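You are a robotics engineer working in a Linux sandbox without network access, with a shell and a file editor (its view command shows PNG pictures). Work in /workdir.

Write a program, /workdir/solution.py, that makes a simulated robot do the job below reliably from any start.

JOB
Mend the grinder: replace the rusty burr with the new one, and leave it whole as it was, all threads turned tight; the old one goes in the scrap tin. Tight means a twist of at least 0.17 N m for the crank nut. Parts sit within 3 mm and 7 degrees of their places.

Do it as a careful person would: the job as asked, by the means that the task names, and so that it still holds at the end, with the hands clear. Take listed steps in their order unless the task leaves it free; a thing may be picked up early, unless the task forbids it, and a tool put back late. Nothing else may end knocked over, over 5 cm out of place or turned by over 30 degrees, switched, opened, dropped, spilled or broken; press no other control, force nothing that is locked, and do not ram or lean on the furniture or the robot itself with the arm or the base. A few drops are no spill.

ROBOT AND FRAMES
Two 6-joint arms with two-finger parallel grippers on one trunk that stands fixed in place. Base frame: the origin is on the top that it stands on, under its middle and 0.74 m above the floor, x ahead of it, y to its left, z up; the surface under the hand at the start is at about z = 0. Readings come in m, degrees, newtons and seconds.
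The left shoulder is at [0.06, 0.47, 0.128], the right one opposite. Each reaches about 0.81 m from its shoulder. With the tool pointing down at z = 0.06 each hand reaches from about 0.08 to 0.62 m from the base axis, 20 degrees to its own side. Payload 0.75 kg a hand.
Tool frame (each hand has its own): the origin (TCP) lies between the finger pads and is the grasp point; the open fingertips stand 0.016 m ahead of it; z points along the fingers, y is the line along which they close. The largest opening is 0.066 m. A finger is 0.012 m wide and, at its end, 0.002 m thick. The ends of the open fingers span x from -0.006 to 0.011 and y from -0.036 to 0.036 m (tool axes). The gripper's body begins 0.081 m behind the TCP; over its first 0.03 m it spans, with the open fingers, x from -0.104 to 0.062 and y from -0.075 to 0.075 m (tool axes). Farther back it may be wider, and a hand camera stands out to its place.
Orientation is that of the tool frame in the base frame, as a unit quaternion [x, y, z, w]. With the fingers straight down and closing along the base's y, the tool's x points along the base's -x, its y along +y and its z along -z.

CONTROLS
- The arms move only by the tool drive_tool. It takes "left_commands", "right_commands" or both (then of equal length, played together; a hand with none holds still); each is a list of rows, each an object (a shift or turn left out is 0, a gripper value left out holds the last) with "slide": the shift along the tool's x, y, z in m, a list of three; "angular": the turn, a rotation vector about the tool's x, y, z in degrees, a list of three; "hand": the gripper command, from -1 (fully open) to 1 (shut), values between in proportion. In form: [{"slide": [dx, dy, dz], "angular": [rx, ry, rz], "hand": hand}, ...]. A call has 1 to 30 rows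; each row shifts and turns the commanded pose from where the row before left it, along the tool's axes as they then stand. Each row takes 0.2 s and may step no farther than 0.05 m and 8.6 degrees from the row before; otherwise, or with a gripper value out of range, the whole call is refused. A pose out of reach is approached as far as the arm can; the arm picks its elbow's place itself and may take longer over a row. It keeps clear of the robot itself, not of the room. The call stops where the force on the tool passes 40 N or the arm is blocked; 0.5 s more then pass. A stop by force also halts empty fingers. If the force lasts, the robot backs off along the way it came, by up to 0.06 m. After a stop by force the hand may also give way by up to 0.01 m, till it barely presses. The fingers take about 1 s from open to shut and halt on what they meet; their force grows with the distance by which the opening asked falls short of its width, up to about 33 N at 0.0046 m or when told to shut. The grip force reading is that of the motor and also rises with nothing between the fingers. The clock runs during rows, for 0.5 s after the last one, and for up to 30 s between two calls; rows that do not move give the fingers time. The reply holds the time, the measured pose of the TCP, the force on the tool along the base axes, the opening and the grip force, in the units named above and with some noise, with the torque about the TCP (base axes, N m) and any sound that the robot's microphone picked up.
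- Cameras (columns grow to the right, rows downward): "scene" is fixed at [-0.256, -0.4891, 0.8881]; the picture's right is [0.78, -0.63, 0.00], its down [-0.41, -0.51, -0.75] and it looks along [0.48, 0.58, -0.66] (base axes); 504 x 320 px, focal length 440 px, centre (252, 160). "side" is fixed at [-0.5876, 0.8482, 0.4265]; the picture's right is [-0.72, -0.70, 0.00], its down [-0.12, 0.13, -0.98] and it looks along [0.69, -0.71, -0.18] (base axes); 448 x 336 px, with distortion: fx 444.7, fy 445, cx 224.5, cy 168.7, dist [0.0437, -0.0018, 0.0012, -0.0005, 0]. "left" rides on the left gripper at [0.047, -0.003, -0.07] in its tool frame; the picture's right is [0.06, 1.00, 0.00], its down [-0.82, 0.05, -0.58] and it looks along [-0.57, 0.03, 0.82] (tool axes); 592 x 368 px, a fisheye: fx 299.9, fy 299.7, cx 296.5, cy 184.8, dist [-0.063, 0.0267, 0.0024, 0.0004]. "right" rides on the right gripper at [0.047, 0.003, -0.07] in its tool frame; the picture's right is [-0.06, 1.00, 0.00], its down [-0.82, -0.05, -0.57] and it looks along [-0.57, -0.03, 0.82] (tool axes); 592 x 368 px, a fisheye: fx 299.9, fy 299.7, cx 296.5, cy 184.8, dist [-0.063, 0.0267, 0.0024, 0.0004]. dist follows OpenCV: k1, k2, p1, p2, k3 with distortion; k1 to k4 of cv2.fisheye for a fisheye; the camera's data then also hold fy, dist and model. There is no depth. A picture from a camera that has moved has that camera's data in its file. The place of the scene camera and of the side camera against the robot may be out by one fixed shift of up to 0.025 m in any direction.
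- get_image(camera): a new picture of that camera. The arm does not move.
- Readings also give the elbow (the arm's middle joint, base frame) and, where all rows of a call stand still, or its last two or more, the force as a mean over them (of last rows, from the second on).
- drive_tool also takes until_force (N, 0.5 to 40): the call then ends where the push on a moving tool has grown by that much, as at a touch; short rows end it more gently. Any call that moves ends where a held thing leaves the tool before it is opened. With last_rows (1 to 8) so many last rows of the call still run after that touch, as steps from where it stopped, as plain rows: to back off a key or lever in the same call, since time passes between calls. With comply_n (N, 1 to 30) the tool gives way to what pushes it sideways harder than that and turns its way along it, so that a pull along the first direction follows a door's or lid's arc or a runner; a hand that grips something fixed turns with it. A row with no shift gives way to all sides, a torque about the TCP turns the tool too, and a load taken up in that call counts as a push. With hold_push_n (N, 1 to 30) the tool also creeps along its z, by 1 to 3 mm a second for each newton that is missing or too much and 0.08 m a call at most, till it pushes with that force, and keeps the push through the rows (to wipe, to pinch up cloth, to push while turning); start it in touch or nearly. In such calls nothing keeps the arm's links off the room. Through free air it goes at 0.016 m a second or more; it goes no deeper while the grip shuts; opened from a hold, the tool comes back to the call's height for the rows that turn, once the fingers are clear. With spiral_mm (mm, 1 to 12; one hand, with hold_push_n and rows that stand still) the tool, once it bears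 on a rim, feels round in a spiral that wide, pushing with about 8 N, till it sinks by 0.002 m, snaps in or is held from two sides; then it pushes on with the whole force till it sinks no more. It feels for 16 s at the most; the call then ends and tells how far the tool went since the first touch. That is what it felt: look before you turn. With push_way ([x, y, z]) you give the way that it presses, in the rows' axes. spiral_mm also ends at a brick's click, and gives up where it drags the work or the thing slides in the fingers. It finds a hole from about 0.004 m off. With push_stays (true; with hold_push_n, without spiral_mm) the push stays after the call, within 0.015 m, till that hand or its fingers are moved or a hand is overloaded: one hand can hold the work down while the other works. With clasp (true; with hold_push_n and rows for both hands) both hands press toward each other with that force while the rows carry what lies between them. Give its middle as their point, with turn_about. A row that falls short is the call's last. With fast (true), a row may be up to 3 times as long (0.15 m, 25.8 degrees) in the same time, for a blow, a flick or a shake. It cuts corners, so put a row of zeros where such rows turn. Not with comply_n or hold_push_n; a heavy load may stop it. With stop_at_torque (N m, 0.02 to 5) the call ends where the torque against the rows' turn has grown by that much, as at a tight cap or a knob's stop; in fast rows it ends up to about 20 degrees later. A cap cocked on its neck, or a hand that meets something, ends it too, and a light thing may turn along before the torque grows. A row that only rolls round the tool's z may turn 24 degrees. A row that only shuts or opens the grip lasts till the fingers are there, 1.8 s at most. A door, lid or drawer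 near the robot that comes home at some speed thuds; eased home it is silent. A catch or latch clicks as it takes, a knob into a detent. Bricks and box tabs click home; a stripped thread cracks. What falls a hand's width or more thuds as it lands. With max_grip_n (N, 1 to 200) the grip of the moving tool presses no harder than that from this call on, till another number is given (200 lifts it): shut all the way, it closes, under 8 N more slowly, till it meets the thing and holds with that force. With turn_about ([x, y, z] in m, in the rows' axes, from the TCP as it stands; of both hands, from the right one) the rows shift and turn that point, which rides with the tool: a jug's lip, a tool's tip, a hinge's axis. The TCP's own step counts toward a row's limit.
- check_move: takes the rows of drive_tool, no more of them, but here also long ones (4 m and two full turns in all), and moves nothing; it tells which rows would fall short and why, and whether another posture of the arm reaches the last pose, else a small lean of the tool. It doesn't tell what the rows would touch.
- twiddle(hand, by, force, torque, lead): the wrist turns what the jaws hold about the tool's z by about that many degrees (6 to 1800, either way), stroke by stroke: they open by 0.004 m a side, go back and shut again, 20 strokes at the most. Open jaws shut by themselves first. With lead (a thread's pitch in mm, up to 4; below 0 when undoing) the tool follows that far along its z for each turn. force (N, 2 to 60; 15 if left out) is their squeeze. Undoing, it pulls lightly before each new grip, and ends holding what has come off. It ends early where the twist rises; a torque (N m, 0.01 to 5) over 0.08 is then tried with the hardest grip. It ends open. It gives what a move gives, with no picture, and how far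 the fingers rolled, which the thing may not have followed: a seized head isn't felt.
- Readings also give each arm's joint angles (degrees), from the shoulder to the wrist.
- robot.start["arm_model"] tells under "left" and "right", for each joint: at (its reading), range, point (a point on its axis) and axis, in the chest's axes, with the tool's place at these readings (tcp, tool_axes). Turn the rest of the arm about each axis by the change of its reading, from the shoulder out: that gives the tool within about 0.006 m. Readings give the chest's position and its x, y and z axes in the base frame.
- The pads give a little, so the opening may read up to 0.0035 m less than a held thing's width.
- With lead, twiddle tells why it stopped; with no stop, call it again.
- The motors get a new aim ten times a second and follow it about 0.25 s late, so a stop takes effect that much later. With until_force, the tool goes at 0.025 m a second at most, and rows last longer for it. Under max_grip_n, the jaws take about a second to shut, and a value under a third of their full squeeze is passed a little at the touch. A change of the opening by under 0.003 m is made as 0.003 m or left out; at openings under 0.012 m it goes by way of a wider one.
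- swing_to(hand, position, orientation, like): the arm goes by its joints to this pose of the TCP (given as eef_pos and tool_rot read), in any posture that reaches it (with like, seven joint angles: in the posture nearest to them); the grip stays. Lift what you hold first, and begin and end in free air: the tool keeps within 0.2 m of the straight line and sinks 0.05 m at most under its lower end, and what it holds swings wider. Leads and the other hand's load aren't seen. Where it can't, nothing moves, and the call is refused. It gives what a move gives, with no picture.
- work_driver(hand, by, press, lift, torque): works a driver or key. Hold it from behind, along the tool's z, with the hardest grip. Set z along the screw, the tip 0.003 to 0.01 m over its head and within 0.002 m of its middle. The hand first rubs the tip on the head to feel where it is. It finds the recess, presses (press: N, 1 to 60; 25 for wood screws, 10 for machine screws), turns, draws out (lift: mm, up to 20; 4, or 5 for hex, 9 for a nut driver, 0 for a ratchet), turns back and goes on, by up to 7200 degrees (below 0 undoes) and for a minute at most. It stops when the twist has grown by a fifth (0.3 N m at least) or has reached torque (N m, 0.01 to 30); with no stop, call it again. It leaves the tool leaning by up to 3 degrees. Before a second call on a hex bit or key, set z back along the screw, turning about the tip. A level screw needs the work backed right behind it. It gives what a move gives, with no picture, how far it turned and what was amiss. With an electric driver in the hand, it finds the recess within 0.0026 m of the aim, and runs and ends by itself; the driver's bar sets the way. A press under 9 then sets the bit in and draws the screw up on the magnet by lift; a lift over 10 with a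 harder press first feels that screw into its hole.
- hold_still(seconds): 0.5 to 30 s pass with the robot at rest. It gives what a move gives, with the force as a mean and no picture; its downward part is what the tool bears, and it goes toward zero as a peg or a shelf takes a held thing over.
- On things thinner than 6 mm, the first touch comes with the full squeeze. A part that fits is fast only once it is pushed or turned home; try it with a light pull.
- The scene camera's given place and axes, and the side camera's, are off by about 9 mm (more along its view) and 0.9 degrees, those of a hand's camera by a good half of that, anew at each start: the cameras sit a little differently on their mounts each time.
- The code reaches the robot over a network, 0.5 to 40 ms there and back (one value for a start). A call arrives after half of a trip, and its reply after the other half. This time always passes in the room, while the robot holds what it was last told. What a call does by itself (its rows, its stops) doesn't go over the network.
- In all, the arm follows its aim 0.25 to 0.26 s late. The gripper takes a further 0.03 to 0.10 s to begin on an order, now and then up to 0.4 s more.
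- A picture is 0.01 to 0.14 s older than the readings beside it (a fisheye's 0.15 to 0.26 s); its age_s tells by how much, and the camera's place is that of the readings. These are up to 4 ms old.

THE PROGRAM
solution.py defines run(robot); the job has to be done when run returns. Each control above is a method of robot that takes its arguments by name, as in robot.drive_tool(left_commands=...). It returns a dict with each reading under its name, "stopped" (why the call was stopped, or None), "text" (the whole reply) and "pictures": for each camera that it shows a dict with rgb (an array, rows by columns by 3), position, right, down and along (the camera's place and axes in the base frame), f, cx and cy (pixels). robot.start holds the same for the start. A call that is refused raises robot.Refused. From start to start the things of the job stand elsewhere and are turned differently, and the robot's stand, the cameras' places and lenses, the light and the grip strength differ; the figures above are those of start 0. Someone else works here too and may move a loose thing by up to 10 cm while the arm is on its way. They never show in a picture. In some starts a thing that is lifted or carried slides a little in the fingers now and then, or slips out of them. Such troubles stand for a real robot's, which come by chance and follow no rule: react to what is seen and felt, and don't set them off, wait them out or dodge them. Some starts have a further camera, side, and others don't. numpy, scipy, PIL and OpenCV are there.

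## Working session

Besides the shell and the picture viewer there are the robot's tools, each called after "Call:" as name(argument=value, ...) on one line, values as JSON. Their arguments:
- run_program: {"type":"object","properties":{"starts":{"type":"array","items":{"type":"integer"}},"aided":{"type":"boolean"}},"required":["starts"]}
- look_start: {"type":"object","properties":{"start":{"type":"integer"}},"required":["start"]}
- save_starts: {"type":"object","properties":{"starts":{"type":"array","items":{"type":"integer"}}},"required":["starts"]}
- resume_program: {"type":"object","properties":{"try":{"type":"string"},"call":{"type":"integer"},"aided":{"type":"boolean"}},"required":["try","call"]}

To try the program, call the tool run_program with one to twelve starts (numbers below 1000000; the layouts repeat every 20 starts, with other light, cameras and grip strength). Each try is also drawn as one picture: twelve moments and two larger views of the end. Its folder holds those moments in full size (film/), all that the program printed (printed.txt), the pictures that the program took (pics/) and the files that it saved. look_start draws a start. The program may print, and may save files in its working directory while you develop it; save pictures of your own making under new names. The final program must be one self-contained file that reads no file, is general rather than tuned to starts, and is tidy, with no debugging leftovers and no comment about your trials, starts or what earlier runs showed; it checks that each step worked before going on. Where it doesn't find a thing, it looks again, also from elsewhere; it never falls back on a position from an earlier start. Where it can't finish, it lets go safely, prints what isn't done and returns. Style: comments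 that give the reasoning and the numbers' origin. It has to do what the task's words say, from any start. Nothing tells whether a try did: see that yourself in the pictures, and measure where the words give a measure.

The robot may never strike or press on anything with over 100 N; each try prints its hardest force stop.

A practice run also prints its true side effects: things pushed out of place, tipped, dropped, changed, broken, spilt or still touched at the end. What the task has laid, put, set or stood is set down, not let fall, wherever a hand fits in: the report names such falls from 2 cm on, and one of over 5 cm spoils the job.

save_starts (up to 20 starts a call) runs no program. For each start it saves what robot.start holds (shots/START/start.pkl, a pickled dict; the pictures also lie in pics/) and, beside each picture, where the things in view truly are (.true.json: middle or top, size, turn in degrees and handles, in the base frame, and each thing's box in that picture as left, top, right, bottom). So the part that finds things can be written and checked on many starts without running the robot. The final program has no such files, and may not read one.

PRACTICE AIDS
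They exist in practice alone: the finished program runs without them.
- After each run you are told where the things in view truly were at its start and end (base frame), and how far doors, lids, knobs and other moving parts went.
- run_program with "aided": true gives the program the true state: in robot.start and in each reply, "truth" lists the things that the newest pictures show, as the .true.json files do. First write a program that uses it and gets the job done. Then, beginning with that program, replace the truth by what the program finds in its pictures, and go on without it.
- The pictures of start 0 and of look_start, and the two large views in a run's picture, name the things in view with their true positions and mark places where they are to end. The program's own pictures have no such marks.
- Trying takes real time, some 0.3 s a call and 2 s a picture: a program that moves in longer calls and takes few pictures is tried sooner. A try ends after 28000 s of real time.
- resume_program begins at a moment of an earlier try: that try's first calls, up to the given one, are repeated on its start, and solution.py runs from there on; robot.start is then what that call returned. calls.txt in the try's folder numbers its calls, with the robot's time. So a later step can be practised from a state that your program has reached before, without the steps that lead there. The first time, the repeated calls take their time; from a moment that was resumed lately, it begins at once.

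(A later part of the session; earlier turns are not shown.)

```bash
cd /workdir && cat src/e_room.py src/f_scene.py
```

```text
# ---------------------------------------------------------------- finding things

def table_grid(cell):
    """Places all over the table, as far as the arms reach."""
    x, y = np.meshgrid(np.arange(-0.15, 0.75, cell), np.arange(-0.7, 0.7, cell), indexing="ij")
    return np.dstack([x, y, 0 * x])


def disc(radius, cell):
    """The distances from the middle of a square of cells that holds a circle."""
    n = math.ceil(radius / cell)
    return np.hypot(*np.mgrid[-n:n + 1, -n:n + 1]) * cell


def places_of(view, blob, height, count=6):
    """Places at which the picture, seen as a map at some height, shows a blob."""
    cell = max(2 * MM, blob.outer / 12)
    grid = table_grid(cell) + height * UP
    like, shown = (np.float32(a) for a in view.match(blob.stuff, grid))
    r = disc(2.1 * blob.outer, cell)

    def mean(inner, outer):
        mask = (r >= inner) & (r <= outer)
        mask = np.float32(mask / mask.sum())
        return cv2.filter2D(like, -1, mask) / np.maximum(cv2.filter2D(shown, -1, mask), 0.7)

    score = mean(blob.inner, blob.outer) - 1.5 * mean(1.6 * blob.outer, 2.1 * blob.outer)
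    for _ in range(count):
        i, j = np.unravel_index(score.argmax(), score.shape)
        if score[i, j] < 0.15:
            return
        score[np.linalg.norm(grid - grid[i, j], axis=2) < 1.5 * blob.outer] = 0
        yield grid[i, j]


def guesses(view, thing, blob, place, level):
    """For each way a thing can rest on a level, the turns that lay its outline best round its
    blob, seen toward place. From one turn tried to the next it moves by about 7 pixels."""
    eye = view.T[:3, 3]
    pixel = np.linalg.norm(place - eye) / view.focal[0]
    extent = np.linalg.norm(thing.hull - blob.centre, axis=1).max()
    step = np.clip(7 * pixel / extent, 4 * DEG, 20 * DEG)
    for rest in thing.rests:
        height = apply(thing.lying(level * UP, rest), blob.centre)[2]
        at = eye + (place - eye) * (height - eye[2]) / (place[2] - eye[2])
        period = thing.period if abs(rest[2, 2]) > 0.99 else 2 * math.pi
        poses = [pose(at, rot(yaw * UP) @ rest) @ pose(-blob.centre)
                 for yaw in np.linspace(0, period, 1 + int(period / step), endpoint=False)]
        scores = np.array([best_shift(view, outline(view, thing.solids, inv(view.T) @ T),
                                      (4 * MM + 0.1 * extent) / pixel)[1] for T in poses])
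        peaks = scores * (scores >= np.maximum(np.roll(scores, 1), np.roll(scores, -1)))
        yield from (poses[i] for i in np.argsort(-peaks)[:3] if peaks[i] > 0)


def identify(view, thing, poses, others=()):
    """The best fit from any of the poses: resting as guessed, or leaning on something."""
    def refit(T, tilt=0.6, **options):
        return measure(view, thing, T, (8, 8, 3, tilt, tilt, 10), others,
                       about=inv(T) @ pose(thing.centre(T)), **options)

    fits = sorted((refit(T, shift=18) for T in poses), key=evidence, reverse=True)
    fits = [found for found in fits[:3] if found.count]
    if not fits or len(thing.rests) == 1:
        return fits[0] if fits else NO_FIT
    fits = [refit(turned(view, thing, found.T, others))
            if thing.marks and abs(found.T[2, 2]) > 0.9 else found for found in fits]
    best = max(fits, key=evidence)
    leaning = max((refit(found.T, 15) for found in fits), key=evidence)
    return leaning if evidence(leaning) > 1.15 * evidence(best) else best


def turned(view, part, T, others):
    """A ring fits nearly as well at any turn. So its marks, the ears or the bar, are turned till
    those of their edges that a turn shifts meet the most contrast. In doubt the turn stays."""
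    T, steps = inv(view.T) @ T, np.arange(-2, 3)[:, None]
    hiding = ([(solid, T) for solid in part.solids if solid not in part.marks]
              + [(solid, inv(view.T) @ P) for other, P in others for solid in other.solids])

    def contrast(pixels, across):
        rgb = sample(view.rgb, pixels[:, None] + steps * across[:, None])
        return np.linalg.norm(rgb[:, 2:] - rgb[:, :-2], axis=2).max(1) / (rgb.mean((1, 2)) + 20)

    def score(turn):
        edge = outline(view, part.marks, T @ upright(0, 0, 0, turn), hiding, spacing=3)
        if not len(edge.pixels):
            return 0.5 * (turn == 0)
        along = edge.normals[:, ::-1] * (1, -1)
        shifted = normals_of(view, edge.points, np.cross(T[:3, 2], edge.points - T[:3, 3]))[1]
        gain = contrast(edge.pixels, edge.normals) - contrast(edge.pixels, along)
        return gain.clip(-0.5, 0.5) @ np.abs((shifted * along).sum(1)) + 0.5 * (turn == 0)

    return view.T @ T @ upright(0, 0, 0, max(np.arange(-90, 90, 3) * DEG, key=score))


def measure(view, thing, guess, spread, others=(), solids=None, about=None, **options):
    """Fits a thing near the pose guess, which is trusted to spread: three shifts in mm and three
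    turns in degrees. others are (thing, pose) pairs that may hide it."""
    eye = inv(view.T)
    hiding = [(solid, eye @ T) for other, T in others for solid in other.solids]
    spread = np.array(spread) * np.repeat([MM, DEG], 3)
    found = fit(view, lambda T: outline(view, solids or thing.solids, T, hiding, spacing=4),
                eye @ guess, spread, thing.middle if about is None else about, **options)
    trace(view, thing, solids or thing.solids, hiding, guess, found)  #D
    return found._replace(T=view.T @ found.T)


def clearness(found):
    return found.share * found.sure


def evidence(found):
    """Edge points that bear a fit out, less half as many as do not."""
    return found.count * (1.5 - 0.5 / max(found.share, 0.01))


# ---------------------------------------------------------------- where there is room

class Room:
    """Maps of the table: the heights of what stands on it, and where it was seen to be bare."""

    CELL = 5 * MM
    # Room kept round obstacles, sideways and above: at the least, and by choice.
    MARGINS = ((7 * MM, 3 * MM), (25 * MM, 18 * MM))

    def __init__(self, shoulders):
        self.grid = table_grid(self.CELL)
        # A mast stands in the middle, and each arm on a low eight-sided plate (sizes as seen
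        # in the fixed cameras' pictures).
        self.robot = np.float32(self.within((0, 0), 0.06))
        sides = np.array([toward(angle * DEG) for angle in range(0, 360, 45)]).T
        for shoulder in shoulders:
            plate = ((self.grid - shoulder) @ sides).max(2) < 0.102
            self.robot += 0.012 * plate + 0.18 * self.within(shoulder, 0.065)
        # Till the leaflet is found, its height may be met anywhere.
        self.leaflet = np.full_like(self.robot, 0.265)

    def within(self, place, radius):
        return np.linalg.norm(self.grid[..., :2] - place[:2], axis=2) < radius

    def cells(self, points):
        cells = np.round((points[..., :2] - self.grid[0, 0, :2]) / self.CELL).astype(int)
        return np.clip(cells, 0, np.array(self.robot.shape) - 1)

    def at(self, chart, points):
        cells = self.cells(points)
        return chart[cells[..., 0], cells[..., 1]]

    def heights(self, things):
        """The map of what stands on the table: the robot, the leaflet and these things."""
        heights = np.maximum(self.robot, self.leaflet)
        for thing in things:
            for solid in thing.solids:
                points, layer = apply(thing.T, solid.hull), np.zeros_like(heights)
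                cv2.fillConvexPoly(layer, cv2.convexHull(np.int32(self.cells(points)[:, ::-1])),
                                   float(points[:, 2].max()))
                heights = np.maximum(heights, layer)
        return heights

    def floors(self, things):
        """For each of the margins, the height that any point of the hand has to stay above."""
        heights = self.heights(things)
        standing = heights > TIN_FLOOR + 3 * MM
        return [cv2.dilate(np.float32(np.where(standing, heights + above, -1)),
                           np.uint8(disc(beside, self.CELL) <= beside + MM))
                for beside, above in self.MARGINS]

    def depths(self, floors, hand, T, points):
        """How far the tool at T has to rise to clear each floor; the forearm counts too."""
        wrist, elbow = hand.links(T)
        side = 0.03 * toward(hand.bearing(wrist) + math.pi / 2)
        arm = np.linspace(wrist, elbow, 16) - 0.035 * UP
        points = np.vstack([apply(T, points), arm, arm + side, arm - side])
        return np.array([(self.at(floor, points) - points[:, 2]).max() for floor in floors])

    def bare(self, view):
        """Where a picture shows the table top, and which cells it shows at all."""
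        like, shown = view.match("table", self.grid)
        return cv2.medianBlur(np.float32(like), 3) > 0.5, shown

    def find_leaflet(self, views, near):
        """The leaflet is an easel 0.42 m wide: find its foot line, with table before it and
        paper behind it. From there it rises to 0.265 m within 0.09 m and is 0.195 m deep."""
        table = np.any([self.bare(view)[0] for view in views], 0)
        paper = np.any([view.match("steel", self.grid)[0] > 0.5 for view in views], 0) & ~table
        chart = np.float32(paper) - table
        patch = np.moveaxis(np.mgrid[-45:46, -45:46, :1], 0, -1)[:, :, 0] * self.CELL
        best = (0.3, None, None)
        for yaw in np.arange(-60, 61, 2) * DEG:
            depth, along, _ = np.moveaxis(patch @ rot(yaw * UP), -1, 0)
            mask = np.sign(depth) * (np.abs(depth) < 0.03) * (np.abs(along) < 0.21)
            score = cv2.filter2D(chart, -1, np.float32(mask / np.abs(mask).sum()),
                                 borderType=cv2.BORDER_CONSTANT) * self.within(near, 0.33)
            if score.max() > best[0]:
                best = (score.max(), self.grid.reshape(-1, 3)[score.argmax()], yaw)
        _, foot, yaw = best
        say("leaflet", best[0], foot, yaw and yaw / DEG)  #D
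        if foot is None:
            return False
        depth, along, _ = np.moveaxis((self.grid - foot) @ rot(yaw * UP), -1, 0)
        self.leaflet = np.float32(np.clip(depth * 0.265 / 0.09, 0.01, 0.265)
                                  * ((depth > -5 * MM) & (depth < 0.2) & (np.abs(along) < 0.22)))
        return True

    def route(self, floors, hand, goal, points):
        """The shortest way to goal: straight or bowed to a side, and lifted over what is below.
        A load is raised before it goes across, so that it is never swung toward a thing."""
        start, best = hand.T, (math.inf, None)
        line = goal[:3, 3] - start[:3, 3]
        turn = abs(hand.roll_at(goal) - hand.roll_at(start))
        shares = np.linspace(0, 1, 3 + int(max(np.linalg.norm(line) / 0.012, turn / (5 * DEG))))
        straight = [hand.between(start, goal, share) for share in shares]
        aside = toward(math.atan2(line[1], line[0]) + math.pi / 2)
        for bow in (0, 0.06, -0.06, 0.12, -0.12, 0.2, -0.2):
            poses = [pose(out * aside) @ T
                     for out, T in zip(bow * np.sin(math.pi * shares), straight)]
            least, wanted = np.array([self.depths(floors, hand, T, points) for T in poses]).T
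            lowest = np.array([apply(T, points)[:, 2].min() for T in poses])
            least, wanted = np.maximum(least, -lowest), np.maximum(wanted, 0.018 - lowest)
            most = np.array([hand.headroom(T) for T in poses])
            lifts = taut(shares, np.clip(wanted, 0, 0.3))
            if hand.load:
                level = np.array([T[2, 3] for T in poses])
                lifts = np.maximum.accumulate((level + lifts)[::-1])[::-1] - level
            lifts = np.minimum(lifts, most)
            poses = [raised(T, lift) for T, lift in zip(poses, lifts)]
            if (least > lifts).any():
                continue
            poses.append(goal)
            places = np.array([T[:3, 3] for T in [start] + poses])
            cost = (np.linalg.norm(np.diff(places, axis=0), axis=1).sum() + abs(bow)
                    + 10 * np.clip(wanted - lifts, 0, 0.03).max())
            best = min(best, (cost, poses), key=lambda option: option[0])
        return best[1]


def taut(x, y):
    """The heights of a string pulled tight over the points (x, y)."""
    corners = []
    for point in zip(x, y):
        while len(corners) > 1:
            (x0, y0), (x1, y1) = corners[-2:]
            if (y1 - y0) * (point[0] - x0) > (point[1] - y0) * (x1 - x0):
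                break
            corners.pop()
        corners.append(point)
    return np.interp(x, *zip(*corners))


# ---------------------------------------------------------------- what is where

# A wide search can take one of two close edges for the other; so a narrow one is tried too.
NARROW = (3, 3, 2, 2)
# The slides (mm) and swings (degrees) in the fingers from which a held part's fit is started.
SLIPS = [(0, 0), (4, 0), (0, 8), (0, -8), (8, 0), (0, 18), (0, -18), (12, 0), (16, 0)]


class Scene:
    """Knows where the things are, moves the hands among them and looks at them."""

    def __init__(self, robot):
        self.hands = [Hand(robot, "left"), Hand(robot, "right")]
        self.room = Room([hand.shoulder for hand in self.hands])
        self.body, self.tin = body(), tin()
        self.nut, self.crank, self.hopper = nut(), crank(), hopper()
        self.old, self.new = burr("rusty burr", "rust", "rust"), burr("new burr", "steel", "mirror")
        self.everything = [self.body, self.tin, self.nut, self.crank, self.hopper,
                           self.old, self.new]
        self.leaflet_found = False
        # How unsure the joint offsets of both arms are, and the grinder's x, y and turn. The 2 to 6
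        # degrees by which a hand is off come mostly from the light wrist.
        self.doubt = np.diag(np.r_[np.tile([0.6, 0.7, 0.9, 2.5, 2.5, 2.5], 2) * DEG,
                                   0.05, 0.05, 10 * DEG] ** 2)

    def things(self, *but):
        """The things that are known to lie somewhere."""
        held = [hand.load for hand in self.hands]
        return [thing for thing in self.everything
                if thing.T is not None and thing not in held and thing not in but]

    def over(self, below, place, reach):
        return below.T is not None and (np.abs(apply(inv(below.T), place)[:2]) < reach).all()

    def mounted(self, thing):
        return thing is self.body or (thing.T is not None and tilt_of(thing.T) < 30 * DEG and
                                      self.over(self.body, apply(thing.T, thing.foot * UP), 0.03))

    def in_tin(self, place):
        return self.over(self.tin, place, (0.062, 0.052))

    def grinder(self):
        return [thing for thing in self.things() if self.mounted(thing)]

    def misfit(self, part):
        """Shift and turn of a part against its place in the grinder."""
        about = pose(part.foot * UP)
        error = gap(about, inv(self.body.T) @ part.T @ about)
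        error[5] = wrap(error[5], part.period) if part.period else 0
        return error

    def lies(self, part):
        """Where a part is: in its "seat", elsewhere on the "grinder", on the "table", in the "tin"
< truncated lines 304-367 >
...(1, 1, 1, 0.1, 0.1, 0.1)) > 0.015:
            self.travel(hand, T)
        return hand.look()

    def nearest(self, place):
        """The hand to look at a place with: one that holds something stays in charge."""
        busy = [hand for hand in self.hands if hand.load]
        return busy[0] if busy else min(
            self.hands, key=lambda hand: np.linalg.norm(hand.shoulder[:2] - place[:2]))

    # ------------------------------------------------------------ measuring

    def around(self, place, *but):
        """What may hide a thing at place."""
        return ([(thing, thing.T) for thing in self.things(*but) if thing.seen
                 and np.linalg.norm((thing.centre() - place)[:2]) < 0.2]
                + [(hand.load, hand.T @ hand.held) for hand in self.hands
                   if hand.load and hand.load not in but])

    def calibrate(self, hand, view, found):
        """The grinder stands upright and fast, so its picture tells how far the joints' readings
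        are off. A Kalman step; the offsets drift a little with posture and load."""
        mine = slice(0, 6) if hand is self.hands[0] else slice(6, 12)
        in_camera, about = inv(view.T) @ found.T @ self.body.middle, self.body.middle

        def error(x):
            camera = hand.fk(hand.q + x[mine])[0] @ hand.eye
            return gap(about, inv(upright(x[12], x[13], 0, x[14])) @ camera @ in_camera)

        P = self.doubt
        P[mine, mine] += np.eye(6) * (0.1 * DEG) ** 2
        noise = (inv(found.info + np.eye(6))
                 + np.diag(np.repeat([0.1 * MM, 0.1 * DEG], 3) ** 2))
        x = before = np.r_[self.hands[0].offset, self.hands[1].offset, self.body.T[:2, 3],
                           yaw_of(self.body.T)]
        say("  calibrate", hand.side, mmdeg(error(x)), round(found.share, 2), found.count)  #D
        for _ in range(3):
            J = np.array([error(x + 1e-6 * unit) - error(x) for unit in np.eye(15)]).T / 1e-6
            gain = P @ J.T @ inv(J @ P @ J.T + noise)
            x = before - gain @ (error(x) + J @ (before - x))
        self.doubt = P - gain @ J @ P
        hand.offset = x[mine]
        self.hands[0].offset, self.hands[1].offset = x[:6], x[6:12]
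        shift = upright(x[12], x[13], 0, x[14]) @ inv(self.body.T)
        for thing in self.grinder():
            thing.T = shift @ thing.T
        view.T = hand.T @ hand.eye

    def sight(self, hand, view):
        """Corrects a hand by the grinder, if the picture shows enough of it."""
        whole = [self.body] + [self.hopper] * (self.hopper in self.things() and self.hopper.seen
                                               and self.lies(self.hopper) == "seat")
        solids = [solid for thing in whole for solid in thing.solids]
        others = self.around(self.body.T[:3, 3], *whole)
        if not self.hopper.seen:
            others.append((self.hopper, self.body.T))
        for options in ({"reaches": (6, 4, 3, 2, 2)}, {"shift": 24}):
            found = measure(view, self.body, self.body.T, (4, 4, 4, 1.5, 1.5, 1.5), others, solids,
                            **options)
            if found.sure and found.count > 60:
                self.calibrate(hand, view, found)
                return True
        return False

    def face_grinder(self, hand, heading=None):
        """A close picture of the grinder, by which the hand has been corrected."""
        heading = hand.bearing(self.body.T[:3, 3]) if heading is None else heading
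        for turn, distance in ((0, 0.22), (0, 0.28), (30, 0.25), (-30, 0.25)):
            top = self.body.T[:3, 3] + 0.11 * UP
            view = self.look_at(hand, top, distance, heading + turn * DEG)
            if view and self.sight(hand, view):
                return view
        raise Setback("the grinder is not to be seen where it stood")

    def sighting(self, view, thing):
        """The best fit of a thing on the table or in the tin: as it was, else anyhow."""
        heights, eye = self.room.heights([self.body]), view.T[:3, 3]

        def in_sight(place):
            sight = np.linspace(place, eye, 60)
            return (np.linalg.norm(place - eye) < 0.6
                    and (self.room.at(heights, sight) < sight[:, 2] + 0.03).all())

        def level(place):
            return TIN_FLOOR * (thing is not self.tin and self.in_tin(place))

        best = NO_FIT
        if thing.T is not None and not self.mounted(thing):
            place = thing.centre()
            guess = thing.lying(place * (1, 1, 0) + level(place) * UP, thing.T[:3, :3])
            best = identify(view, thing, [guess], self.around(place, thing))
        say("    known", thing.name, round(best.share, 2), best.count)  #D
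        for blob in thing.blobs:
            if best.sure and best.share > 0.8:
                break
            for place in filter(in_sight, places_of(view, blob, blob.centre[2] - thing.foot)):
                found = identify(view, thing, guesses(view, thing, blob, place, level(place)),
                                 self.around(place, thing))
                say("    blob", place, round(found.share, 2), found.count, round(tilt_of(found.T) / DEG))  #D
                if found.sure and evidence(found) > 1.15 * evidence(best) * best.sure:
                    best = found
        if not best.sure:
            return NO_FIT
        # An outline taken a pixel too small puts a thing millimetres too far: under the table.
        # The hand knows the table's height to 1.5 mm, so the rest is taken back along the sight.
        sight, sunk = thing.centre(best.T) - eye, -thing.points(best.T)[:, 2].min() - 1.5 * MM
        return best._replace(T=pose(sight / sight[2] * max(0, sunk)) @ best.T)

    def spot(self, view, thing):
        """Notes where a picture shows a loose thing; tells whether it does."""
        found = self.sighting(view, thing)
        if found.count:
            self.note(thing, found.T)
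        return found.count > 0

    def note(self, thing, T):
        """A thing that seems to lie nearly flat does lie flat."""
        T = thing.alike(T)
        lean = np.cross(T[:3, 2], UP) * np.sign(T[2, 2])
        if np.linalg.norm(lean) < 5 * DEG:
            T = pose(thing.centre(T), rot(lean) @ T[:3, :3]) @ inv(thing.middle)
        thing.T, thing.seen = T, True
        say("  note", thing.name, versus(thing))  #D

    def spot_mounted(self, view, part):
        """Finds a part on the grinder: in its seat, or stuck on the way there."""
        others, best = self.around(self.body.T[:3, 3], part), NO_FIT
        about = pose(part.pad * UP)

        def refit(T, **options):
            return measure(view, part, T, (0.6, 0.6, 3, 2, 2, 8), others, about=about, **options)

        for height in [0] + part.gates + [THREAD] * (part is self.nut):
            turns = range(0, 360, 20) if height and part is self.crank else [0]
            # Till the nut clamps it, the crank hangs to its knob's side by 4 degrees.
            for turn, droop in itertools.product(turns, [0, 4][:1 + (part is self.crank)]):
                guess = (self.body.T @ upright(0, 0, height, turn * DEG) @ about
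                         @ pose(R=rot([droop * DEG, 0, 0])) @ inv(about))
                found = refit(guess)
                # A burr that is right down has its ears in their slots.
                if found.count and part.marks and (height or part is self.hopper):
                    found = refit(turned(view, part, found.T, others))
                best = max(best, found, refit(guess, reaches=NARROW), key=clearness)
            if best.share > 0.7:
                break
        if best.sure:
            part.T, part.seen = part.alike(best.T), True
            say("  mounted", part.name, mmdeg(self.misfit(part)), round(best.share, 2), versus(part))  #D
        return best.sure

    def weigh(self, hand, view):
        """Measures how the part sits in the fingers. They centre it between them and keep it
        parallel to them, but it may slide or swing along the pads, or have rolled as they shut."""
        part, was, pad = hand.load, hand.T @ hand.held, hand.T @ pose(PAD)
        others = self.around(hand.T[:3, 3], part)

        def refit(T, spread=(3, 1, 3, 1, 4, 3), **options):
            return measure(view, part, T, spread, others, about=inv(T) @ pad, **options)

        best = refit(was, reaches=NARROW) if hand.clearest else NO_FIT
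        for slide, swing in SLIPS:
            swung = pad @ pose(R=rot([0, swing * DEG, 0])) @ inv(pad) @ was
            found = refit(raised(swung, -slide * MM))
            if found.count and part.marks:
                found = refit(turned(view, part, found.T, others))
            best = max(found, best, key=clearness)
            if best.share > max(0.75, hand.clearest - 0.08):
                break
        # A dark part shows poorly before the dark hopper. A clearer measure holds good then,
        # unless this picture speaks against it: a slip by 1.5 mm costs a share of 0.2 or more.
        if (best.share < hand.clearest - 0.15
                and refit(was, [0.02] * 6).share > max(0.5, best.share - 0.14)):
            say("  weigh", part.name, "[] as before", round(best.share, 2))  #D
            return True
        if best.sure:
            held = inv(hand.T) @ best.T
            say("  weigh", part.name, mmdeg(gap(hand.held @ pose(part.pad * UP), held @ pose(part.pad * UP))), round(best.share, 2), best.count)  #D
            hand.held, hand.clearest = held, best.share
        return best.sure

    # ------------------------------------------------------------ searching

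    def lookouts(self, near):
        """Pictures of the table, beginning at the place near and going farther and farther."""
        places = [np.array([x, y, 0.0])
                  for x in (0.12, 0.27, 0.42) for y in np.linspace(-0.4, 0.4, 6)]
        places.sort(key=lambda place: np.linalg.norm(place[:2] - near[:2]))
        first = near * (1, 1, 0)
        for place, turn, distance in ([(first, 0, 0.25), (first, 50, 0.33)]
                                      + [(place, 0, 0.38) for place in places]):
            hand = self.nearest(place)
            if self.room.at(self.room.leaflet * self.leaflet_found, place) < 0.1:
                view = self.look_at(hand, place, distance, hand.bearing(place) + turn * DEG)
                if view:
                    yield view

    def confirm(self, hand, thing):
        """A close look, which tells a thing from a chance likeness to it: from there even the
        nut shows some 50 edge points."""
        place = thing.centre()
        heading = heading_of(hand.T) if abs(hand.roll_at(hand.T)) < 1 else None
        view = self.look_at(hand, place, 0.115 + 0.7 * thing.size, heading)
        found = self.sighting(view, thing) if view else NO_FIT
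        if evidence(found) > 30:
            self.note(thing, found.T)
        return evidence(found) > 30

    def locate(self, thing, hand=None):
        """Looks for a thing where it was last, then round about."""
        near = self.body.T[:3, 3] if thing.T is None else thing.centre()
        hand, thing.seen = hand or self.nearest(near), False
        if self.over(self.body, near, 0.11) and near[2] > 0.09:
            heading = heading_of(hand.T) if abs(hand.roll_at(hand.T)) < 1 else hand.bearing(near)
            # That it is not right in its seat is believed only after looks from three sides.
            for turn in (0, 40, -40):
                view = self.face_grinder(hand, heading + turn * DEG)
                if self.spot_mounted(view, thing) and self.lies(thing) == "seat":
                    break
            if thing.seen:
                return
        elif thing.T is not None and self.confirm(hand, thing):
            return
        for view in self.lookouts(near):
            if self.spot(view, thing) and self.confirm(self.nearest(thing.centre()), thing):
                return
        raise Trouble(f"the {thing.name} is not to be found")

    def find_grinder(self, hand):
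        """Finds the whole grinder with a hand whose readings may still be off by degrees."""
        solids = self.body.solids + self.hopper.solids + self.crank.solids
        side, blob = np.sign(hand.shoulder[1]), self.body.blobs[0]
        # The places looked at cover what both arms reach, from the middle outward.
        places = [(x, side * y, 0.1) for y in (0.05, 0.2, -0.1, 0.35) for x in (0.25, 0.15, 0.38)]
        if self.body.T is not None:
            places = [self.body.T[:3, 3] + 0.1 * UP] + places
        for place in places:
            view = self.look_at(hand, np.array(place), 0.32)
            for x, y, _ in places_of(view, blob, blob.centre[2]) if view else ():
                found = max((measure(view, self.body, upright(x, y, 0, yaw * DEG),
                                     (15, 15, 15, 4, 4, 10), (), solids,
                                     reaches=(16, 12, 9, 6, 4, 3, 2, 2))
                             for yaw in range(0, 360, 30)), key=lambda f: f.share * f.count)
                if found.sure and found.count > 100:
                    if self.body.T is None:
                        for thing in (self.body, self.nut, self.crank, self.hopper, self.old):
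                            thing.T, thing.seen = upright(*found.T[:2, 3], 0, yaw_of(found.T)), True
                    self.calibrate(hand, view, found)
                    return True
        return False

    def survey(self):
        """Each hand is corrected by the grinder from three sides and then maps its half."""
        views = []
        for hand in sorted(self.hands, key=lambda hand: abs(hand.T[1, 3])):
            if not self.find_grinder(hand):
                raise Trouble(f"the {hand.side} hand does not find the grinder")
            place = self.body.T[:3, 3]
            for turn in (-40, 40):
                view = self.look_at(hand, place + 0.1 * UP, 0.28, hand.bearing(place) + turn * DEG)
                if view and self.sight(hand, view):
                    views.append(view)
            for out in np.sign(hand.shoulder[1]) * np.array([0.05, 0.2]):
                view = self.look_at(hand, place + (0.05, out, 0), 0.38, heading=0)
                if view:
                    views.append(view)
        self.leaflet_found = self.room.find_leaflet(views, self.body.T[:3, 3])
        if not self.leaflet_found:
            raise Trouble("the leaflet is not to be found, so it cannot be kept clear of")
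        # From here on the grinder is the fixed point that the hands are corrected by.
        self.doubt[12:], self.doubt[:, 12:] = 0, 0
        say("survey", versus(self.body), [hand.offset / DEG for hand in self.hands])  #D
        for thing in (self.tin, self.new):
            found = max((self.sighting(view, thing) for view in views), key=evidence)
            if evidence(found) > 40:
                self.note(thing, found.T)
            else:
                self.locate(thing)
```

```bash
cd /workdir && sed -n 50,125p src/f_scene.py
```

```text
        error = gap(about, inv(self.body.T) @ part.T @ about)
        error[5] = wrap(error[5], part.period) if part.period else 0
        return error

    def lies(self, part):
        """Where a part is: in its "seat", elsewhere on the "grinder", on the "table", in the "tin"
        or on its "brim". Seated means within the task's 3 mm and 7 degrees, less the measure's
        error. A part that is right down has been centred by its seat, so its height counts most."""
        if self.mounted(part):
            error = np.abs(self.misfit(part))
            near = (error[:3] < (4 * MM, 4 * MM, 2.5 * MM)).all()
            return "seat" if near and np.linalg.norm(error[3:]) < 6.2 * DEG else "grinder"
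        if not self.in_tin(part.centre()):
            return "table"
        inside = np.abs(apply(inv(self.tin.T), part.points())[:, :2]) < (0.066, 0.056)
        return "tin" if inside.all() and part.centre()[2] < TIN_FLOOR + 0.03 else "brim"

    # ------------------------------------------------------------ moving about

    def shape(self, hand):
        points = hand_points(hand.width)
        return np.vstack([points, hand.load.points(hand.held)]) if hand.load else points

    def travel(self, hand, goal):
        """One arm moves at a time, while the other waits over its own side of the table."""
        for other in self.hands:
            if other is not hand:
                self.rest(other)
        self.go(hand, goal)

    def go(self, hand, goal):
        """Moves through free air; with a load at half the speed, so that it does not swing."""
        route = self.room.route(self.room.floors(self.things()), hand, goal, self.shape(hand))
        if route is None:
            raise Setback(f"the {hand.side} hand has no clear way to {np.round(goal[:3, 3], 2)}")
        if not hand.load:
            route = route[:-2:2] + route[-2:]
        hand.line(*route, step=0.015 if hand.load else 0.027)

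    def rest(self, hand):
        """Straight before its shoulder, and higher than anything on the table."""
        place = (0.28, hand.shoulder[1], 0.32)
        if np.linalg.norm(hand.T[:3, 3] - place) > 0.05:
            self.go(hand, pose(place, downward(0)))

    def viewpoint(self, hand, target, distance, heading=None):
        """A pose that shows target just under the fingertips, 22 degrees from the tool's z."""
        heading = hand.bearing(target) if heading is None else heading
        floors, shape = self.room.floors(self.things()), self.shape(hand)
        heights = self.room.heights([thing for thing in self.things()
                                     if np.linalg.norm((thing.centre() - target)[:2]) > 0.03])
        options = []
        for turn, lean, further in itertools.product((0, 25, -25, 50, -50, 90, -90),
                                                     (0, 10, 20, 30), (1, 1.25, 1.6)):
            R = downward(heading + turn * DEG, lean * DEG)
            eye = target - distance * further * R @ (-math.sin(22 * DEG), 0, math.cos(22 * DEG))
            T, sight = pose(eye - R @ hand.eye[:3, 3], R), np.linspace(eye, target, 30)[:-3]
            cost = abs(turn) / 60 + lean / 30 + 2 * (further - 1) + hand.strain(T)
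            if (cost < math.inf and hand.headroom(T) > 0
                    and self.room.depths(floors, hand, T, shape)[1] < 0):
                hidden = self.leaflet_found and (self.room.at(heights, sight) > sight[:, 2]).any()
                options.append((cost + 3 * hidden, T))
        return min(options, key=lambda option: option[0])[1] if options else None

    def look_at(self, hand, target, distance, heading=None):
        """A picture of a place, or None if the hand cannot get one."""
        T = self.viewpoint(hand, target, distance, heading)
        if T is None:
            return None
        if np.linalg.norm(gap(hand.T, T) * (1, 1, 1, 0.1, 0.1, 0.1)) > 0.015:
            self.travel(hand, T)
        return hand.look()

    def nearest(self, place):
        """The hand to look at a place with: one that holds something stays in charge."""
        busy = [hand for hand in self.hands if hand.load]
```

```bash
cd /workdir && sed -n 1,300p src/g_job.py
```

```text
# ---------------------------------------------------------------- the job

# The nut's M6 thread: its pitch, and how far the nut rises till it is free.
PITCH, THREAD = 1 * MM, 6 * MM
# The last joint turns 175 degrees either way; some of that is kept for its offset and play.
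STROKE = 160 * DEG
# The fingers pass round the nut with 5 mm to spare on each side.
NUT_OPEN = 0.036
# The task's twist for a tight nut, in N m.
TIGHT = 0.17
# Rounds of looking, taking and putting for one part: enough to turn it over and to lose it twice.
TRIES = 12
# A hole is found from 0.7 mm off, so two rings of six tries cover 2.5 mm. Each try is a shift in
# x and y and a turn; that is for the ring-shaped parts, whose own turn is measured less exactly.
PECKS = [(0, 0, 0)] + [
    (*radius * MM * toward(angle * DEG)[:2], turn * (-1) ** i * DEG)
    for radius, first, turn in ((1.1, 60, 0), (1.1, 0, 2), (1.9, 90, 0), (1.9, 30, 4))
    for i, angle in enumerate(range(first, first + 360, 120))]

# A hand and a grip for a part, and where they take it next.
Way = namedtuple("Way", "cost hand grip to")


class Job(Scene):
    """Takes the parts from place to place. Its costs only rank choices: 1 is about as bad as a
    joint near its limit or a hand that leans by 45 degrees."""

    # The twist at which the nut has been felt to come tight; 0 till then.
    tight = 0.0

    # ------------------------------------------------------------ choosing grips and places

    def effort(self, floors, hand, grip, P, lift):
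        """How awkward it is for the open hand to stand round a part at P and to rise by lift."""
        T = P @ grip.T
        if T[2, 2] > -0.3:
            return math.inf
        strain = max(hand.strain(T), hand.strain(raised(T, lift)))
        if strain == math.inf:
            return strain
        least, wanted = self.room.depths(floors, hand, T, hand_points(opening(grip.width)))
        return math.inf if least > 0 else strain + slant(-T[2, 2]) + 25 * np.clip(wanted, 0, 0.04)

    def floors_at(self, part, where):
        """What the hand has to keep above; the grips are made to clear the grinder itself."""
        return self.room.floors(self.things(part, *self.grinder() * (where == "seat")))

    def best_goal(self, floors, hand, part, grip, where):
        """Of the poses in its "seat" or in the "tin" that would do for a part, the handiest."""
        if where == "tin":
            (laying, cost), lift = part.laying(grip, 0.2), 0.05
            poses = [part.lying(self.tin.T[:3, 3] * (1, 1, 0) + TIN_FLOOR * UP,
                                rot(yaw * DEG * UP) @ laying) for yaw in range(0, 360, 30)]
        else:
            cost, lift = 0, part.clear + 4 * MM
            step = 2 * math.pi if part is self.hopper else part.period or 15 * DEG
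            poses = [self.body.T @ upright(0, 0, 0, yaw) for yaw in np.arange(0, 6.2, step)]
        return min(((cost + self.effort(floors, hand, grip, P, lift), P) for P in poses),
                   key=lambda option: option[0])

    def ways(self, part, where):
        """All ways on for a part, the cheapest first, but for what it costs to take it up.
        A stop on the table counts 3, and the more the less upright the part then lies."""
        rescues = [] if self.mounted(part) else part.rescues
        direct = {"table": [], "seat": part.grips, "tin": part.grips + rescues}[where]
        ways, floors = [], self.floors_at(part, where)
        for hand, grip in itertools.product(self.hands, direct):
            cost = self.best_goal(floors, hand, part, grip, where)[0]
            ways.append(Way(grip.cost + cost, hand, grip, where))
        for grip in part.grips + rescues:
            cost = 3 + grip.cost + 2 * part.laying(grip)[1]
            ways += [Way(cost, hand, grip, "table") for hand in self.hands]
        return sorted((way for way in ways if way.cost < 25), key=lambda way: way.cost)

    def price(self, floors, way, part, P, lift=0.03):
        """What a way costs in all with the part at P. Only a part that stands upright is taken
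        exactly enough to go straight to its seat."""
        if way.to == "seat" and tilt_of(P) > 20 * DEG or part.clearance(way.grip, P[2:3, :3]) < 0:
            return math.inf
        return way.cost + self.effort(floors, way.hand, way.grip, P, lift)

    def plan(self, part, where, failures):
        """The best way for a part, and the place on the table that it needs, if any. A hand or
        grip that has failed costs more each time, and so does each further stop on the table."""
        floors, lift = self.floors_at(part, "table"), 0.03
        if self.mounted(part):
            floors, lift = self.floors_at(part, "seat"), part.clear + 4 * MM - self.misfit(part)[2]
        options = [way._replace(cost=self.price(floors, way, part, part.T, lift) + 0.4 * (
            failures[way.hand] + 2 * failures[way.hand, id(way.grip)] + 5 * failures[way.to]))
            for way in self.ways(part, where)]
        roomless = Counter()
        for way in sorted(options, key=lambda way: way.cost):
            if way.cost == math.inf or way.to == "table" and roomless[way.hand] > 2:
                continue
            say("plan", part.name, where, way.hand.side, round(way.cost, 2), "turn", round(heading_of(way.grip.T) / DEG), "lean", round(180 - tilt_of(way.grip.T) / DEG), way.to, round(tilt_of(part.laying(way.grip)[0]) / DEG))  #D
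            if way.to != "table":
                return way, None
            spare = self.parking(way.hand, part, way.grip, where)
            if spare is not None:
                return way, spare
            roomless[way.hand] += 1
        raise Trouble(f"neither hand can move the {part.name} from where it lies")

    def spaces(self, hand, part, grip, where):
        """Poses on the table with room round them from which a part can go on, the best first."""
        floors, laying = self.room.floors(self.things(part)), part.laying(grip)[0]
        taken = self.room.heights(self.things(part)) > 0
        if part is not self.new and not self.mounted(self.new):
            taken |= self.room.within(self.new.centre(), 0.06)
        space = cv2.distanceTransform(np.uint8(~taken), cv2.DIST_L2, 5) * Room.CELL
        ways = self.ways(part, "seat" if where == "table" else where)
        takers = {way.hand for way in ways if way.to != "table"} or self.hands
        options, facing = [], heading_of(pose(R=laying) @ grip.T)
        for place in self.room.grid[::4, ::4].reshape(-1, 3):
            away = np.linalg.norm(place - self.body.T[:3, 3])
            if away > 0.55 or place[0] < 0.06 or self.room.at(space, place) < 0.04:
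                continue
            # It should lie near a hand that can finish its way. Both arms reach only a strip down
            # the middle, so by choice that is kept free for handing over.
            far = min(np.linalg.norm(place - taker.shoulder) for taker in takers)
            remote = 3 * away + 20 * max(0, far - 0.55) + (abs(place[1]) < 0.12)
            for turn in range(-90, 91, 30):
                yaw = hand.bearing(place) + turn * DEG - facing
                P = part.lying(place, rot(yaw * UP) @ laying)
                free = self.room.at(space, part.points(P)).min()
                cost = remote + 20 * max(0, 0.07 - free) + hand.strain(P @ grip.T)
                if free > 0.025 and cost < math.inf:
                    options.append((cost, P))
        # Only the 200 most promising are priced in full. Yet another stop counts double.
        ways = sorted((way._replace(cost=way.cost + 3 * (way.to == "table")) for way in ways),
                      key=lambda way: way.cost)
        best = []
        for cost, P in sorted(options, key=lambda option: option[0]):
            cost += self.effort(floors, hand, grip, P, 0.08) - hand.strain(P @ grip.T)
            onward = 30.0
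            for way in ways if cost < math.inf else ():
                if way.cost >= onward:
                    break
                onward = min(onward, self.price(floors, way, part, P))
            if cost < math.inf:
                best.append((cost + onward, P))
            if len(best) == 200:
                break
        return sorted(best, key=lambda option: option[0])

    def parking(self, hand, part, grip, where):
        """One of the best spaces that is seen to be bare, or None. A load would hide it."""
        options = self.spaces(hand, part, grip, where)
        for _ in range(5):
            if not options:
                break
            least, best = options[0]
            view = None if hand.load else self.look_at(hand, part.centre(best), 0.3)
            if view is None:
                return best
            bare, shown = self.room.bare(view)
            doubtful = cv2.blur(np.float32(~bare), (9, 9))
            covered = cv2.blur(np.float32(shown & ~bare), (9, 9))
            for cost, P in options:
                if cost < least + 0.6 and self.room.at(doubtful, part.points(P)).max() < 0.1:
                    say("parking", part.name, part.centre(P), round(heading_of(P @ grip.T) / DEG), round(least, 2), round(cost, 2))  #D
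                    return P
            options = [(cost, P) for cost, P in options[1:]
                       if self.room.at(covered, part.points(P)).max() < 0.1]
        return None

    # ------------------------------------------------------------ taking

    def backed(self, T, distance):
        """The way out from a grip: straight up, or along the fingers where they lean much."""
        return pose(distance * (UP if T[2, 2] < -0.9 else -T[:3, 2])) @ T

    def reach_for(self, hand, part, grip):
        """Brings the open fingers round a part, looking twice on the way."""
        hand.jaws(OPEN)
        if self.mounted(part):
            self.face_grinder(hand, heading_of(part.T @ grip.T))
            T = self.upright_on_shaft(part) @ grip.T
            self.travel(hand, raised(T, min(0.022, hand.headroom(T))))
            self.sight(hand, hand.look())
        else:
            T, floors = part.T @ grip.T, self.room.floors(self.things())
            # The camera sees little behind the fingers, so the first look is from farther back.
            views = [T @ pose((0.05, 0, -0.08)), T @ pose((0.02, 0, -0.075))]
            views += [self.backed(T, up) for up in (0.075, 0.11, 0.05)]
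            self.travel(hand, min(views, key=lambda V: hand.strain(V) == math.inf or
                                  self.room.depths(floors, hand, V, self.shape(hand))[0] > -5 * MM))
            hand.line(self.aim(hand, part, grip) @ pose(-0.032 * UP))
            T = self.aim(hand, part, grip)
            hand.line(self.backed(T, 0.025))
        if opening(grip.width) < OPEN:
            hand.jaws(opening(grip.width))
        hand.line(self.backed(T, 3 * MM), step=0.007)
        hand.settle(T, within=0.7 * MM, height=1.2)
        say("  at grip", mmdeg(gap(T, hand.T)))  #D

    def aim(self, hand, part, grip):
        """Where the tool has to go for a grip, by a new picture. If that has changed by over
        25 mm or 20 degrees, the part has been moved and the grip is planned anew."""
        before, part.seen = part.T @ grip.T, False
        if not self.spot(hand.look(), part):
            raise Setback(f"the {part.name} is not where it was")
        if np.linalg.norm(gap(before, part.T @ grip.T) * np.repeat([1, 0.07], 3)) > 0.025:
            part.seen = False
            raise Setback(f"the {part.name} does not lie as it did")
        return part.T @ grip.T

    def upright_on_shaft(self, part):
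        """The pose that the shaft will give a part once the fingers hold it."""
        error = self.misfit(part)
        if self.lies(part) == "seat":
            error[:3] = 0
        return upright(*(self.body.T @ pose(error[:3]))[:3, 3], yaw_of(part.T))

    def lift(self, hand):
        """Straight up till the part is off the shaft or the table; then a look at it."""
        part = hand.load
        P = hand.T @ hand.held
        on_shaft = self.over(self.body, apply(P, part.foot * UP), 0.03)
        rise = part.clear + 8 * MM - P[2, 3] if on_shaft else 0.02 - part.points(P)[:, 2].min()
        if rise > 0:
            T = raised(hand.T, min(rise, hand.headroom(hand.T)))
            hand.line(T, step=0.005)
            hand.settle(T, within=1.5 * MM, tries=3)
        self.weigh(hand, hand.look())

    # ------------------------------------------------------------ putting

    def height(self, hand, T):
        """How far the tool is above T."""
        return hand.T[2, 3] - T[2, 3]

    def release(self, hand):
        hand.relax()
        hand.let_go()
        hand.line(self.backed(hand.T, min(0.03, hand.headroom(hand.T))), step=0.006)

    def set_down(self, hand, goal):
        """Lowers the part till the arm stops following its command."""
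        part = hand.load
        self.travel(hand, raised(goal @ inv(hand.held), 0.035))
        view = hand.look()
        self.weigh(hand, view)
        if self.in_tin(part.centre(goal)):
            if not self.spot(view, self.tin):
                self.locate(self.tin)
            if not self.over(self.tin, part.centre(goal), 0.012):
                raise Setback("the tin has been moved")
        self.lower(hand, goal @ inv(hand.held), 10 * MM)
        self.creep(hand, goal @ inv(hand.held), 2 * MM, -12 * MM)
        say("  down", mmdeg(gap(goal @ inv(hand.held), hand.T)), hand.force)  #D
        self.release(hand)

    def park(self, hand, where, spare=None):
        """Sets the load down at the spare place; at a new one if it has swung in the fingers."""
        part = hand.load
        if spare is None or part.clearance(hand.grip, spare[2:3, :3]) < -4 * MM:
            spare = self.parking(hand, part, hand.grip, where)
        if spare is None:
            raise Trouble(f"there is no room on the table for the {part.name}")
        self.set_down(hand, spare)

    def lower(self, hand, T, height):
        """Centres the tool over T and takes it straight down to that height above it."""
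        if self.height(hand, T) > height + 2 * MM:
            hand.settle(raised(T, self.height(hand, T)), within=1.2 * MM, tries=3)
            hand.line(raised(T, height), step=0.005)

    def creep(self, hand, T, touch, lowest):
        """Sinks toward T's axis till the height lowest, or till the part bears on something, as
        it may near the height touch. A stretched arm then trails its command; a folded one is
        stiffer and shows a push beyond the 3 N that friction reads on the way down.
        From the touch on the hand is not steered, so that a chamfer can lead it."""
        behind, height, push = 0, self.height(hand, T), max(hand.force[2], 3) + 8
        while (height > lowest and hand.force[2] < push
               and behind < (6 * MM if height < touch + 4 * MM else 15 * MM)):
            drop = MM if 0 < height - touch < 4.5 * MM and not behind else 2 * MM
            sunk = hand.sink(drop, T if height > touch + 1.5 * MM else None)
            behind, height = 0 if sunk > 0.5 * drop else behind + drop - sunk, height - sunk
            say("    creep", mmdeg(gap(T, hand.T)), round(behind / MM, 1), hand.force)  #D
        return height

    def enter(self, hand, goal, touch, lowest, enough):
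        """Creeps past the height touch. A part that lands on a rim sticks there, as the wrist is
        too soft to drag it; so it is lifted and tried a little aside. Tells where it went in."""
        for x, y, turn in PECKS:
            aim = pose((x, y, 0)) @ goal @ upright(0, 0, 0, turn if hand.load.marks else 0)
            T = aim @ inv(hand.held)
            if x or y:
                say("    peck", x / MM, y / MM, turn / DEG)  #D
                up = raised(T, touch + 12 * MM)
                hand.line(raised(up, min(0, hand.headroom(up))), step=0.005, touching=True)
            self.lower(hand, T, touch + 8 * MM)
            height = self.creep(hand, T, touch, lowest)
            if height < enough:
                return aim
            if height > touch + 5 * MM:
                break
```

```bash
cd /workdir && sed -n 300,560p src/g_job.py
```

```text
                break
        raise Setback(f"the {hand.load.name} does not go on")

    def insert(self, hand, goal):
        """Threads the part onto the shaft and takes it down as far as it goes without turning."""
        part, T = hand.load, goal @ inv(hand.held)
        hover = raised(T, part.clear + 14 * MM)
        self.travel(hand, raised(hover, min(0, hand.headroom(hover))))
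        self.lower(hand, T, part.gates[0] + 14 * MM)
        view = hand.look()
        self.sight(hand, view)
        if not self.weigh(hand, view):
            raise Setback(f"the {part.name} is not to be made out in the fingers")
        T = goal @ inv(hand.held)
        say("  over gate", mmdeg(gap(T, hand.T)), versus(part, hand))  #D
        hand.settle(raised(T, self.height(hand, T)), within=1.2 * MM, tries=3)
        for gate in part.gates:
            goal = self.enter(hand, goal, gate, gate - 3.5 * MM, gate - 3.5 * MM)
        seat = THREAD if part is self.nut else 0
        self.enter(hand, goal, seat, seat - 4 * MM, seat + 3 * MM)
        say("  home", mmdeg(gap(goal @ inv(hand.held), hand.T)), versus(part, hand))  #D

    # ------------------------------------------------------------ the nut

    def centre_on_nut(self, hand, left):
        """The pads hold the nut from 4 mm under to 7 mm over the planned height."""
        place = apply(self.body.T, self.nut.grips[0].T[:3, 3] + (left + MM) * UP)
        hand.settle(pose(place, downward(heading_of(hand.T))), within=1.1 * MM, tries=5)

    def new_bite(self, hand, roll, left):
        """Opens, rolls the wrist back and shuts again on the nut, left above its seat."""
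        hand.relax()
        hand.let_go(NUT_OPEN)
        if np.abs(apply(inv(self.body.T), hand.T[:3, 3])[:2]).max() > 3.5 * MM:
            self.centre_on_nut(hand, left)
        hand.roll(roll)
        for higher in (0, 2 * MM, -2 * MM):
            self.centre_on_nut(hand, left + higher)
            hand.jaws(0)
            say("  bite at", round(left / MM, 1), apply(inv(self.body.T), hand.T[:3, 3]) * 1000, hand.width)  #D
            if abs(hand.width - self.nut.grips[0].width) < 1.6 * MM:
                return
            hand.jaws(NUT_OPEN)
        raise Setback("the fingers do not find the nut on the shaft")

    def stroke(self, hand, to, **options):
        """Turns the nut; tells how far that raised it, and whether the twist ended the stroke."""
        start = hand.q[5]
        stopped = hand.roll(to, **options)
        say("  stroke", round(start / DEG), round(hand.q[5] / DEG), hand.twist, hand.width)  #D
        return PITCH * (hand.q[5] - start) / (2 * math.pi), stopped

    def comes_off(self, hand):
        """A light pull; a longer one if the soft arm made under 11 N of that. A nut that has
        dropped back on its thread's start binds there unless it is turned as it is pulled."""
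        start = hand.T
        for pull in (8 * MM, 14 * MM):
            if hand.force[2] > -11:
                hand.line(raised(start, pull), step=0.004, touching=True)
            if pull > 8 * MM and self.height(hand, start) < 3 * MM:
                hand.roll(min(hand.command[5] + 15 * DEG, STROKE), step=5 * DEG)
            say("  pull", self.height(hand, start) * 1000, hand.force)  #D
            if self.height(hand, start) > 3 * MM:
                return True
        return False

    def unscrew(self, hand, grip):
        """A short wrench breaks the nut loose; long strokes follow till a pull lifts it off.
        On a nut that is still fast the fingers would walk off, so the twist ends a long stroke.
        The wrist's own friction reads about 0.1 N m; six turns take seven strokes."""
        part, self.tight = self.nut, 0.0
        left, roll, fast = max(0, self.misfit(part)[2]), hand.command[5], True
        part.seen = False
        for _ in range(14):
            self.new_bite(hand, roll, min(left, THREAD))
            if fast and left < THREAD / 2:
                self.stroke(hand, roll + 24 * DEG, step=6 * DEG)
            fast = hand.twist < -0.2
            if not fast:
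                rise, fast = self.stroke(hand, STROKE, step=12 * DEG, stop_at_torque=0.12)
                left += rise
            if left > (THREAD / 2 if fast else THREAD) and self.comes_off(hand):
                part.T = hand.T @ inv(grip.T)
                return hand.take(part, grip)
            roll = 0 if fast else -STROKE
        raise Setback("the nut does not come off")

    def screw_on(self, hand, left):
        """Strokes till the twist rises, then the last few degrees by feel."""
        idle, self.nut.seen, self.tight = [], False, 0.0
        for _ in range(14):
            rise, stopped = self.stroke(hand, -STROKE, step=8 * DEG, stop_at_torque=0.1)
            left = max(0, left + rise)
            if not stopped:
                idle.append(hand.twist)
            elif left < 2 * PITCH:
                self.tight = self.tighten(hand, np.median(idle or [0.13]))
            if self.tight:
                return self.release(hand)
            self.new_bite(hand, STROKE, left)
        raise Setback("the nut does not come tight")

    def tighten(self, hand, idle):
        """Small steps from rest, till the twist beyond the wrist's idle friction is half as much
        again as TIGHT; a quarter will do if the fingers can hold no more. Each bite is short, since
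        they walk off a nut that no longer turns. Tells the twist if it is enough, else 0."""
        best = 0
        for bite in range(3):
            self.new_bite(hand, (8 - 8 * bite) * DEG, 0)
            twists = [0]
            for _ in range(10):
                hand.roll(hand.command[5] - 2 * DEG)
                twists.append(hand.twist - idle)
                best = max(best, np.mean(twists[-2:]))
                if best > 1.5 * TIGHT:
                    say("  tight", idle, np.array(twists), hand.width)  #D
                    return best
            say("  not tight", idle, np.array(twists), hand.width)  #D
        return best if best > 1.25 * TIGHT else 0.0

    # ------------------------------------------------------------ the steps

    def done(self, part, where):
        """Whether a part is where it is wanted; the nut has to be tight there as well."""
        return self.lies(part) == where and (self.tight or part is not self.nut or where != "seat")

    def fetch(self, hand, part, grip, where):
        """Takes a part up; but a nut that is wanted on and has its thread is turned home."""
        self.reach_for(hand, part, grip)
        if part is not self.nut or not self.mounted(part):
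            hand.take(part, grip)
        elif where == "seat" and self.misfit(part)[2] < THREAD - PITCH:
            left = max(0, self.misfit(part)[2])
            self.new_bite(hand, STROKE, left)
            self.screw_on(hand, left)
        else:
            self.unscrew(hand, grip)

    def deliver(self, hand, where):
        """Takes the load to its "seat" or to the "tin"; onto the table, if its grip is unfit."""
        part = hand.load
        cost, goal = self.best_goal(self.floors_at(part, where), hand, part, hand.grip, where)
        if cost == math.inf:
            self.park(hand, where)
        elif where == "tin":
            self.set_down(hand, goal)
        else:
            self.insert(hand, goal)
            if part is self.nut:
                self.screw_on(hand, THREAD)
            else:
                self.release(hand)

    def bring(self, part, where):
        """Takes a part to the "table", the "tin" or its "seat", and sees that it is there.
        A delivery that fails is tried once more; then the part is put down and taken anew."""
        hand, way, failures, deliveries = None, None, Counter(), 0
        part.seen &= self.mounted(part)
        for _ in range(TRIES):
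            try:
                spare = None
                if not (hand and hand.load):
                    if not part.seen:
                        self.locate(part, hand)
                    if self.done(part, where):
                        return
                    if where == "tin":
                        self.locate(self.tin)
                    way, spare = self.plan(part, where, failures)
                    hand, deliveries = way.hand, 0 if spare is not None else 2
                    self.fetch(hand, part, way.grip, where)
                if hand.load:
                    self.lift(hand)
                    deliveries -= 1
                    if deliveries < 0:
                        self.park(hand, where, spare)
                        failures["table"] += 1
                    else:
                        self.deliver(hand, where)
            except Setback as setback:
                print(f"Trying again: {setback}.")
                say("SETBACK", setback)  #D
                if way:
                    failures.update([hand, (hand, id(way.grip))])
                if hand and not hand.load:
                    with contextlib.suppress(Setback):
                        self.release(hand)
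        raise Trouble(f"the {part.name} could not be brought to the {where}")

    def inspect(self):
        """The nut can jog the parts under it as it clamps them; then they are put on anew."""
        stack = [self.hopper, self.crank, self.nut]
        for attempt in range(3):
            for part in stack:
                self.locate(part, self.nearest(self.body.T[:3, 3]))
            good = list(itertools.takewhile(lambda part: self.done(part, "seat"), stack))
            if good == stack:
                return self.bring(self.old, "tin")
            if attempt == 2:
                raise Trouble(f"the {stack[len(good)].name} does not stay in its place")
            for part in stack[:len(good):-1]:
                self.bring(part, "table")
            for part in stack[len(good):]:
                self.bring(part, "seat")

    def steps(self):
        """The job in its order: what each step is called, and what does it."""
        return [("find the grinder, the new burr and the tin", self.survey),
                ("take the crank nut off", lambda: self.bring(self.nut, "table")),
                ("take the crank off", lambda: self.bring(self.crank, "table")),
                ("take the hopper off", lambda: self.bring(self.hopper, "table")),
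                ("put the rusty burr in the tin", lambda: self.bring(self.old, "tin")),
                ("seat the new burr", lambda: self.bring(self.new, "seat")),
                ("put the hopper back", lambda: self.bring(self.hopper, "seat")),
                ("put the crank back", lambda: self.bring(self.crank, "seat")),
                ("screw the crank nut tight", lambda: self.bring(self.nut, "seat")),
                ("see that all is in its place", self.inspect)]

    def leave(self):
        """Whatever is still held goes onto the table, or else onto what is below it, and the
        hands go clear."""
        for hand, last in itertools.product(self.hands, (False, False, True)):
            try:
                if hand.load and last:
                    self.creep(hand, hand.T, -hand.T[2, 3], -hand.T[2, 3])
                    self.release(hand)
                elif hand.load:
                    self.lift(hand)
                    self.park(hand, "table")
                self.rest(hand)
            except (Trouble, hand.robot.Refused) as trouble:
                print(f"The {hand.side} hand is not clear yet: {trouble}.")


def run(robot):
    robot = recorded(robot)  #D
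    job = Job(robot)  #F
    job, first = resumed(lambda: Job(robot))  #D
    steps = job.steps()
    del steps[:first]  #D
    try:
        while steps:
            say("=====", steps[0][0]); checkpoint(job, 10 - len(steps))  #D
            steps[0][1]()
            steps.pop(0)
        print(f"The grinder is mended; its crank nut is turned to {job.tight:.2f} N m.")
    except (Trouble, robot.Refused) as trouble:
        print(f"Stopped: {trouble}. Not done: {'; '.join(name for name, _ in steps)}.")
        say("STOPPED", trouble)  #D
    job.leave()
    say("END", len(steps), robot.last["t"])  #D
```

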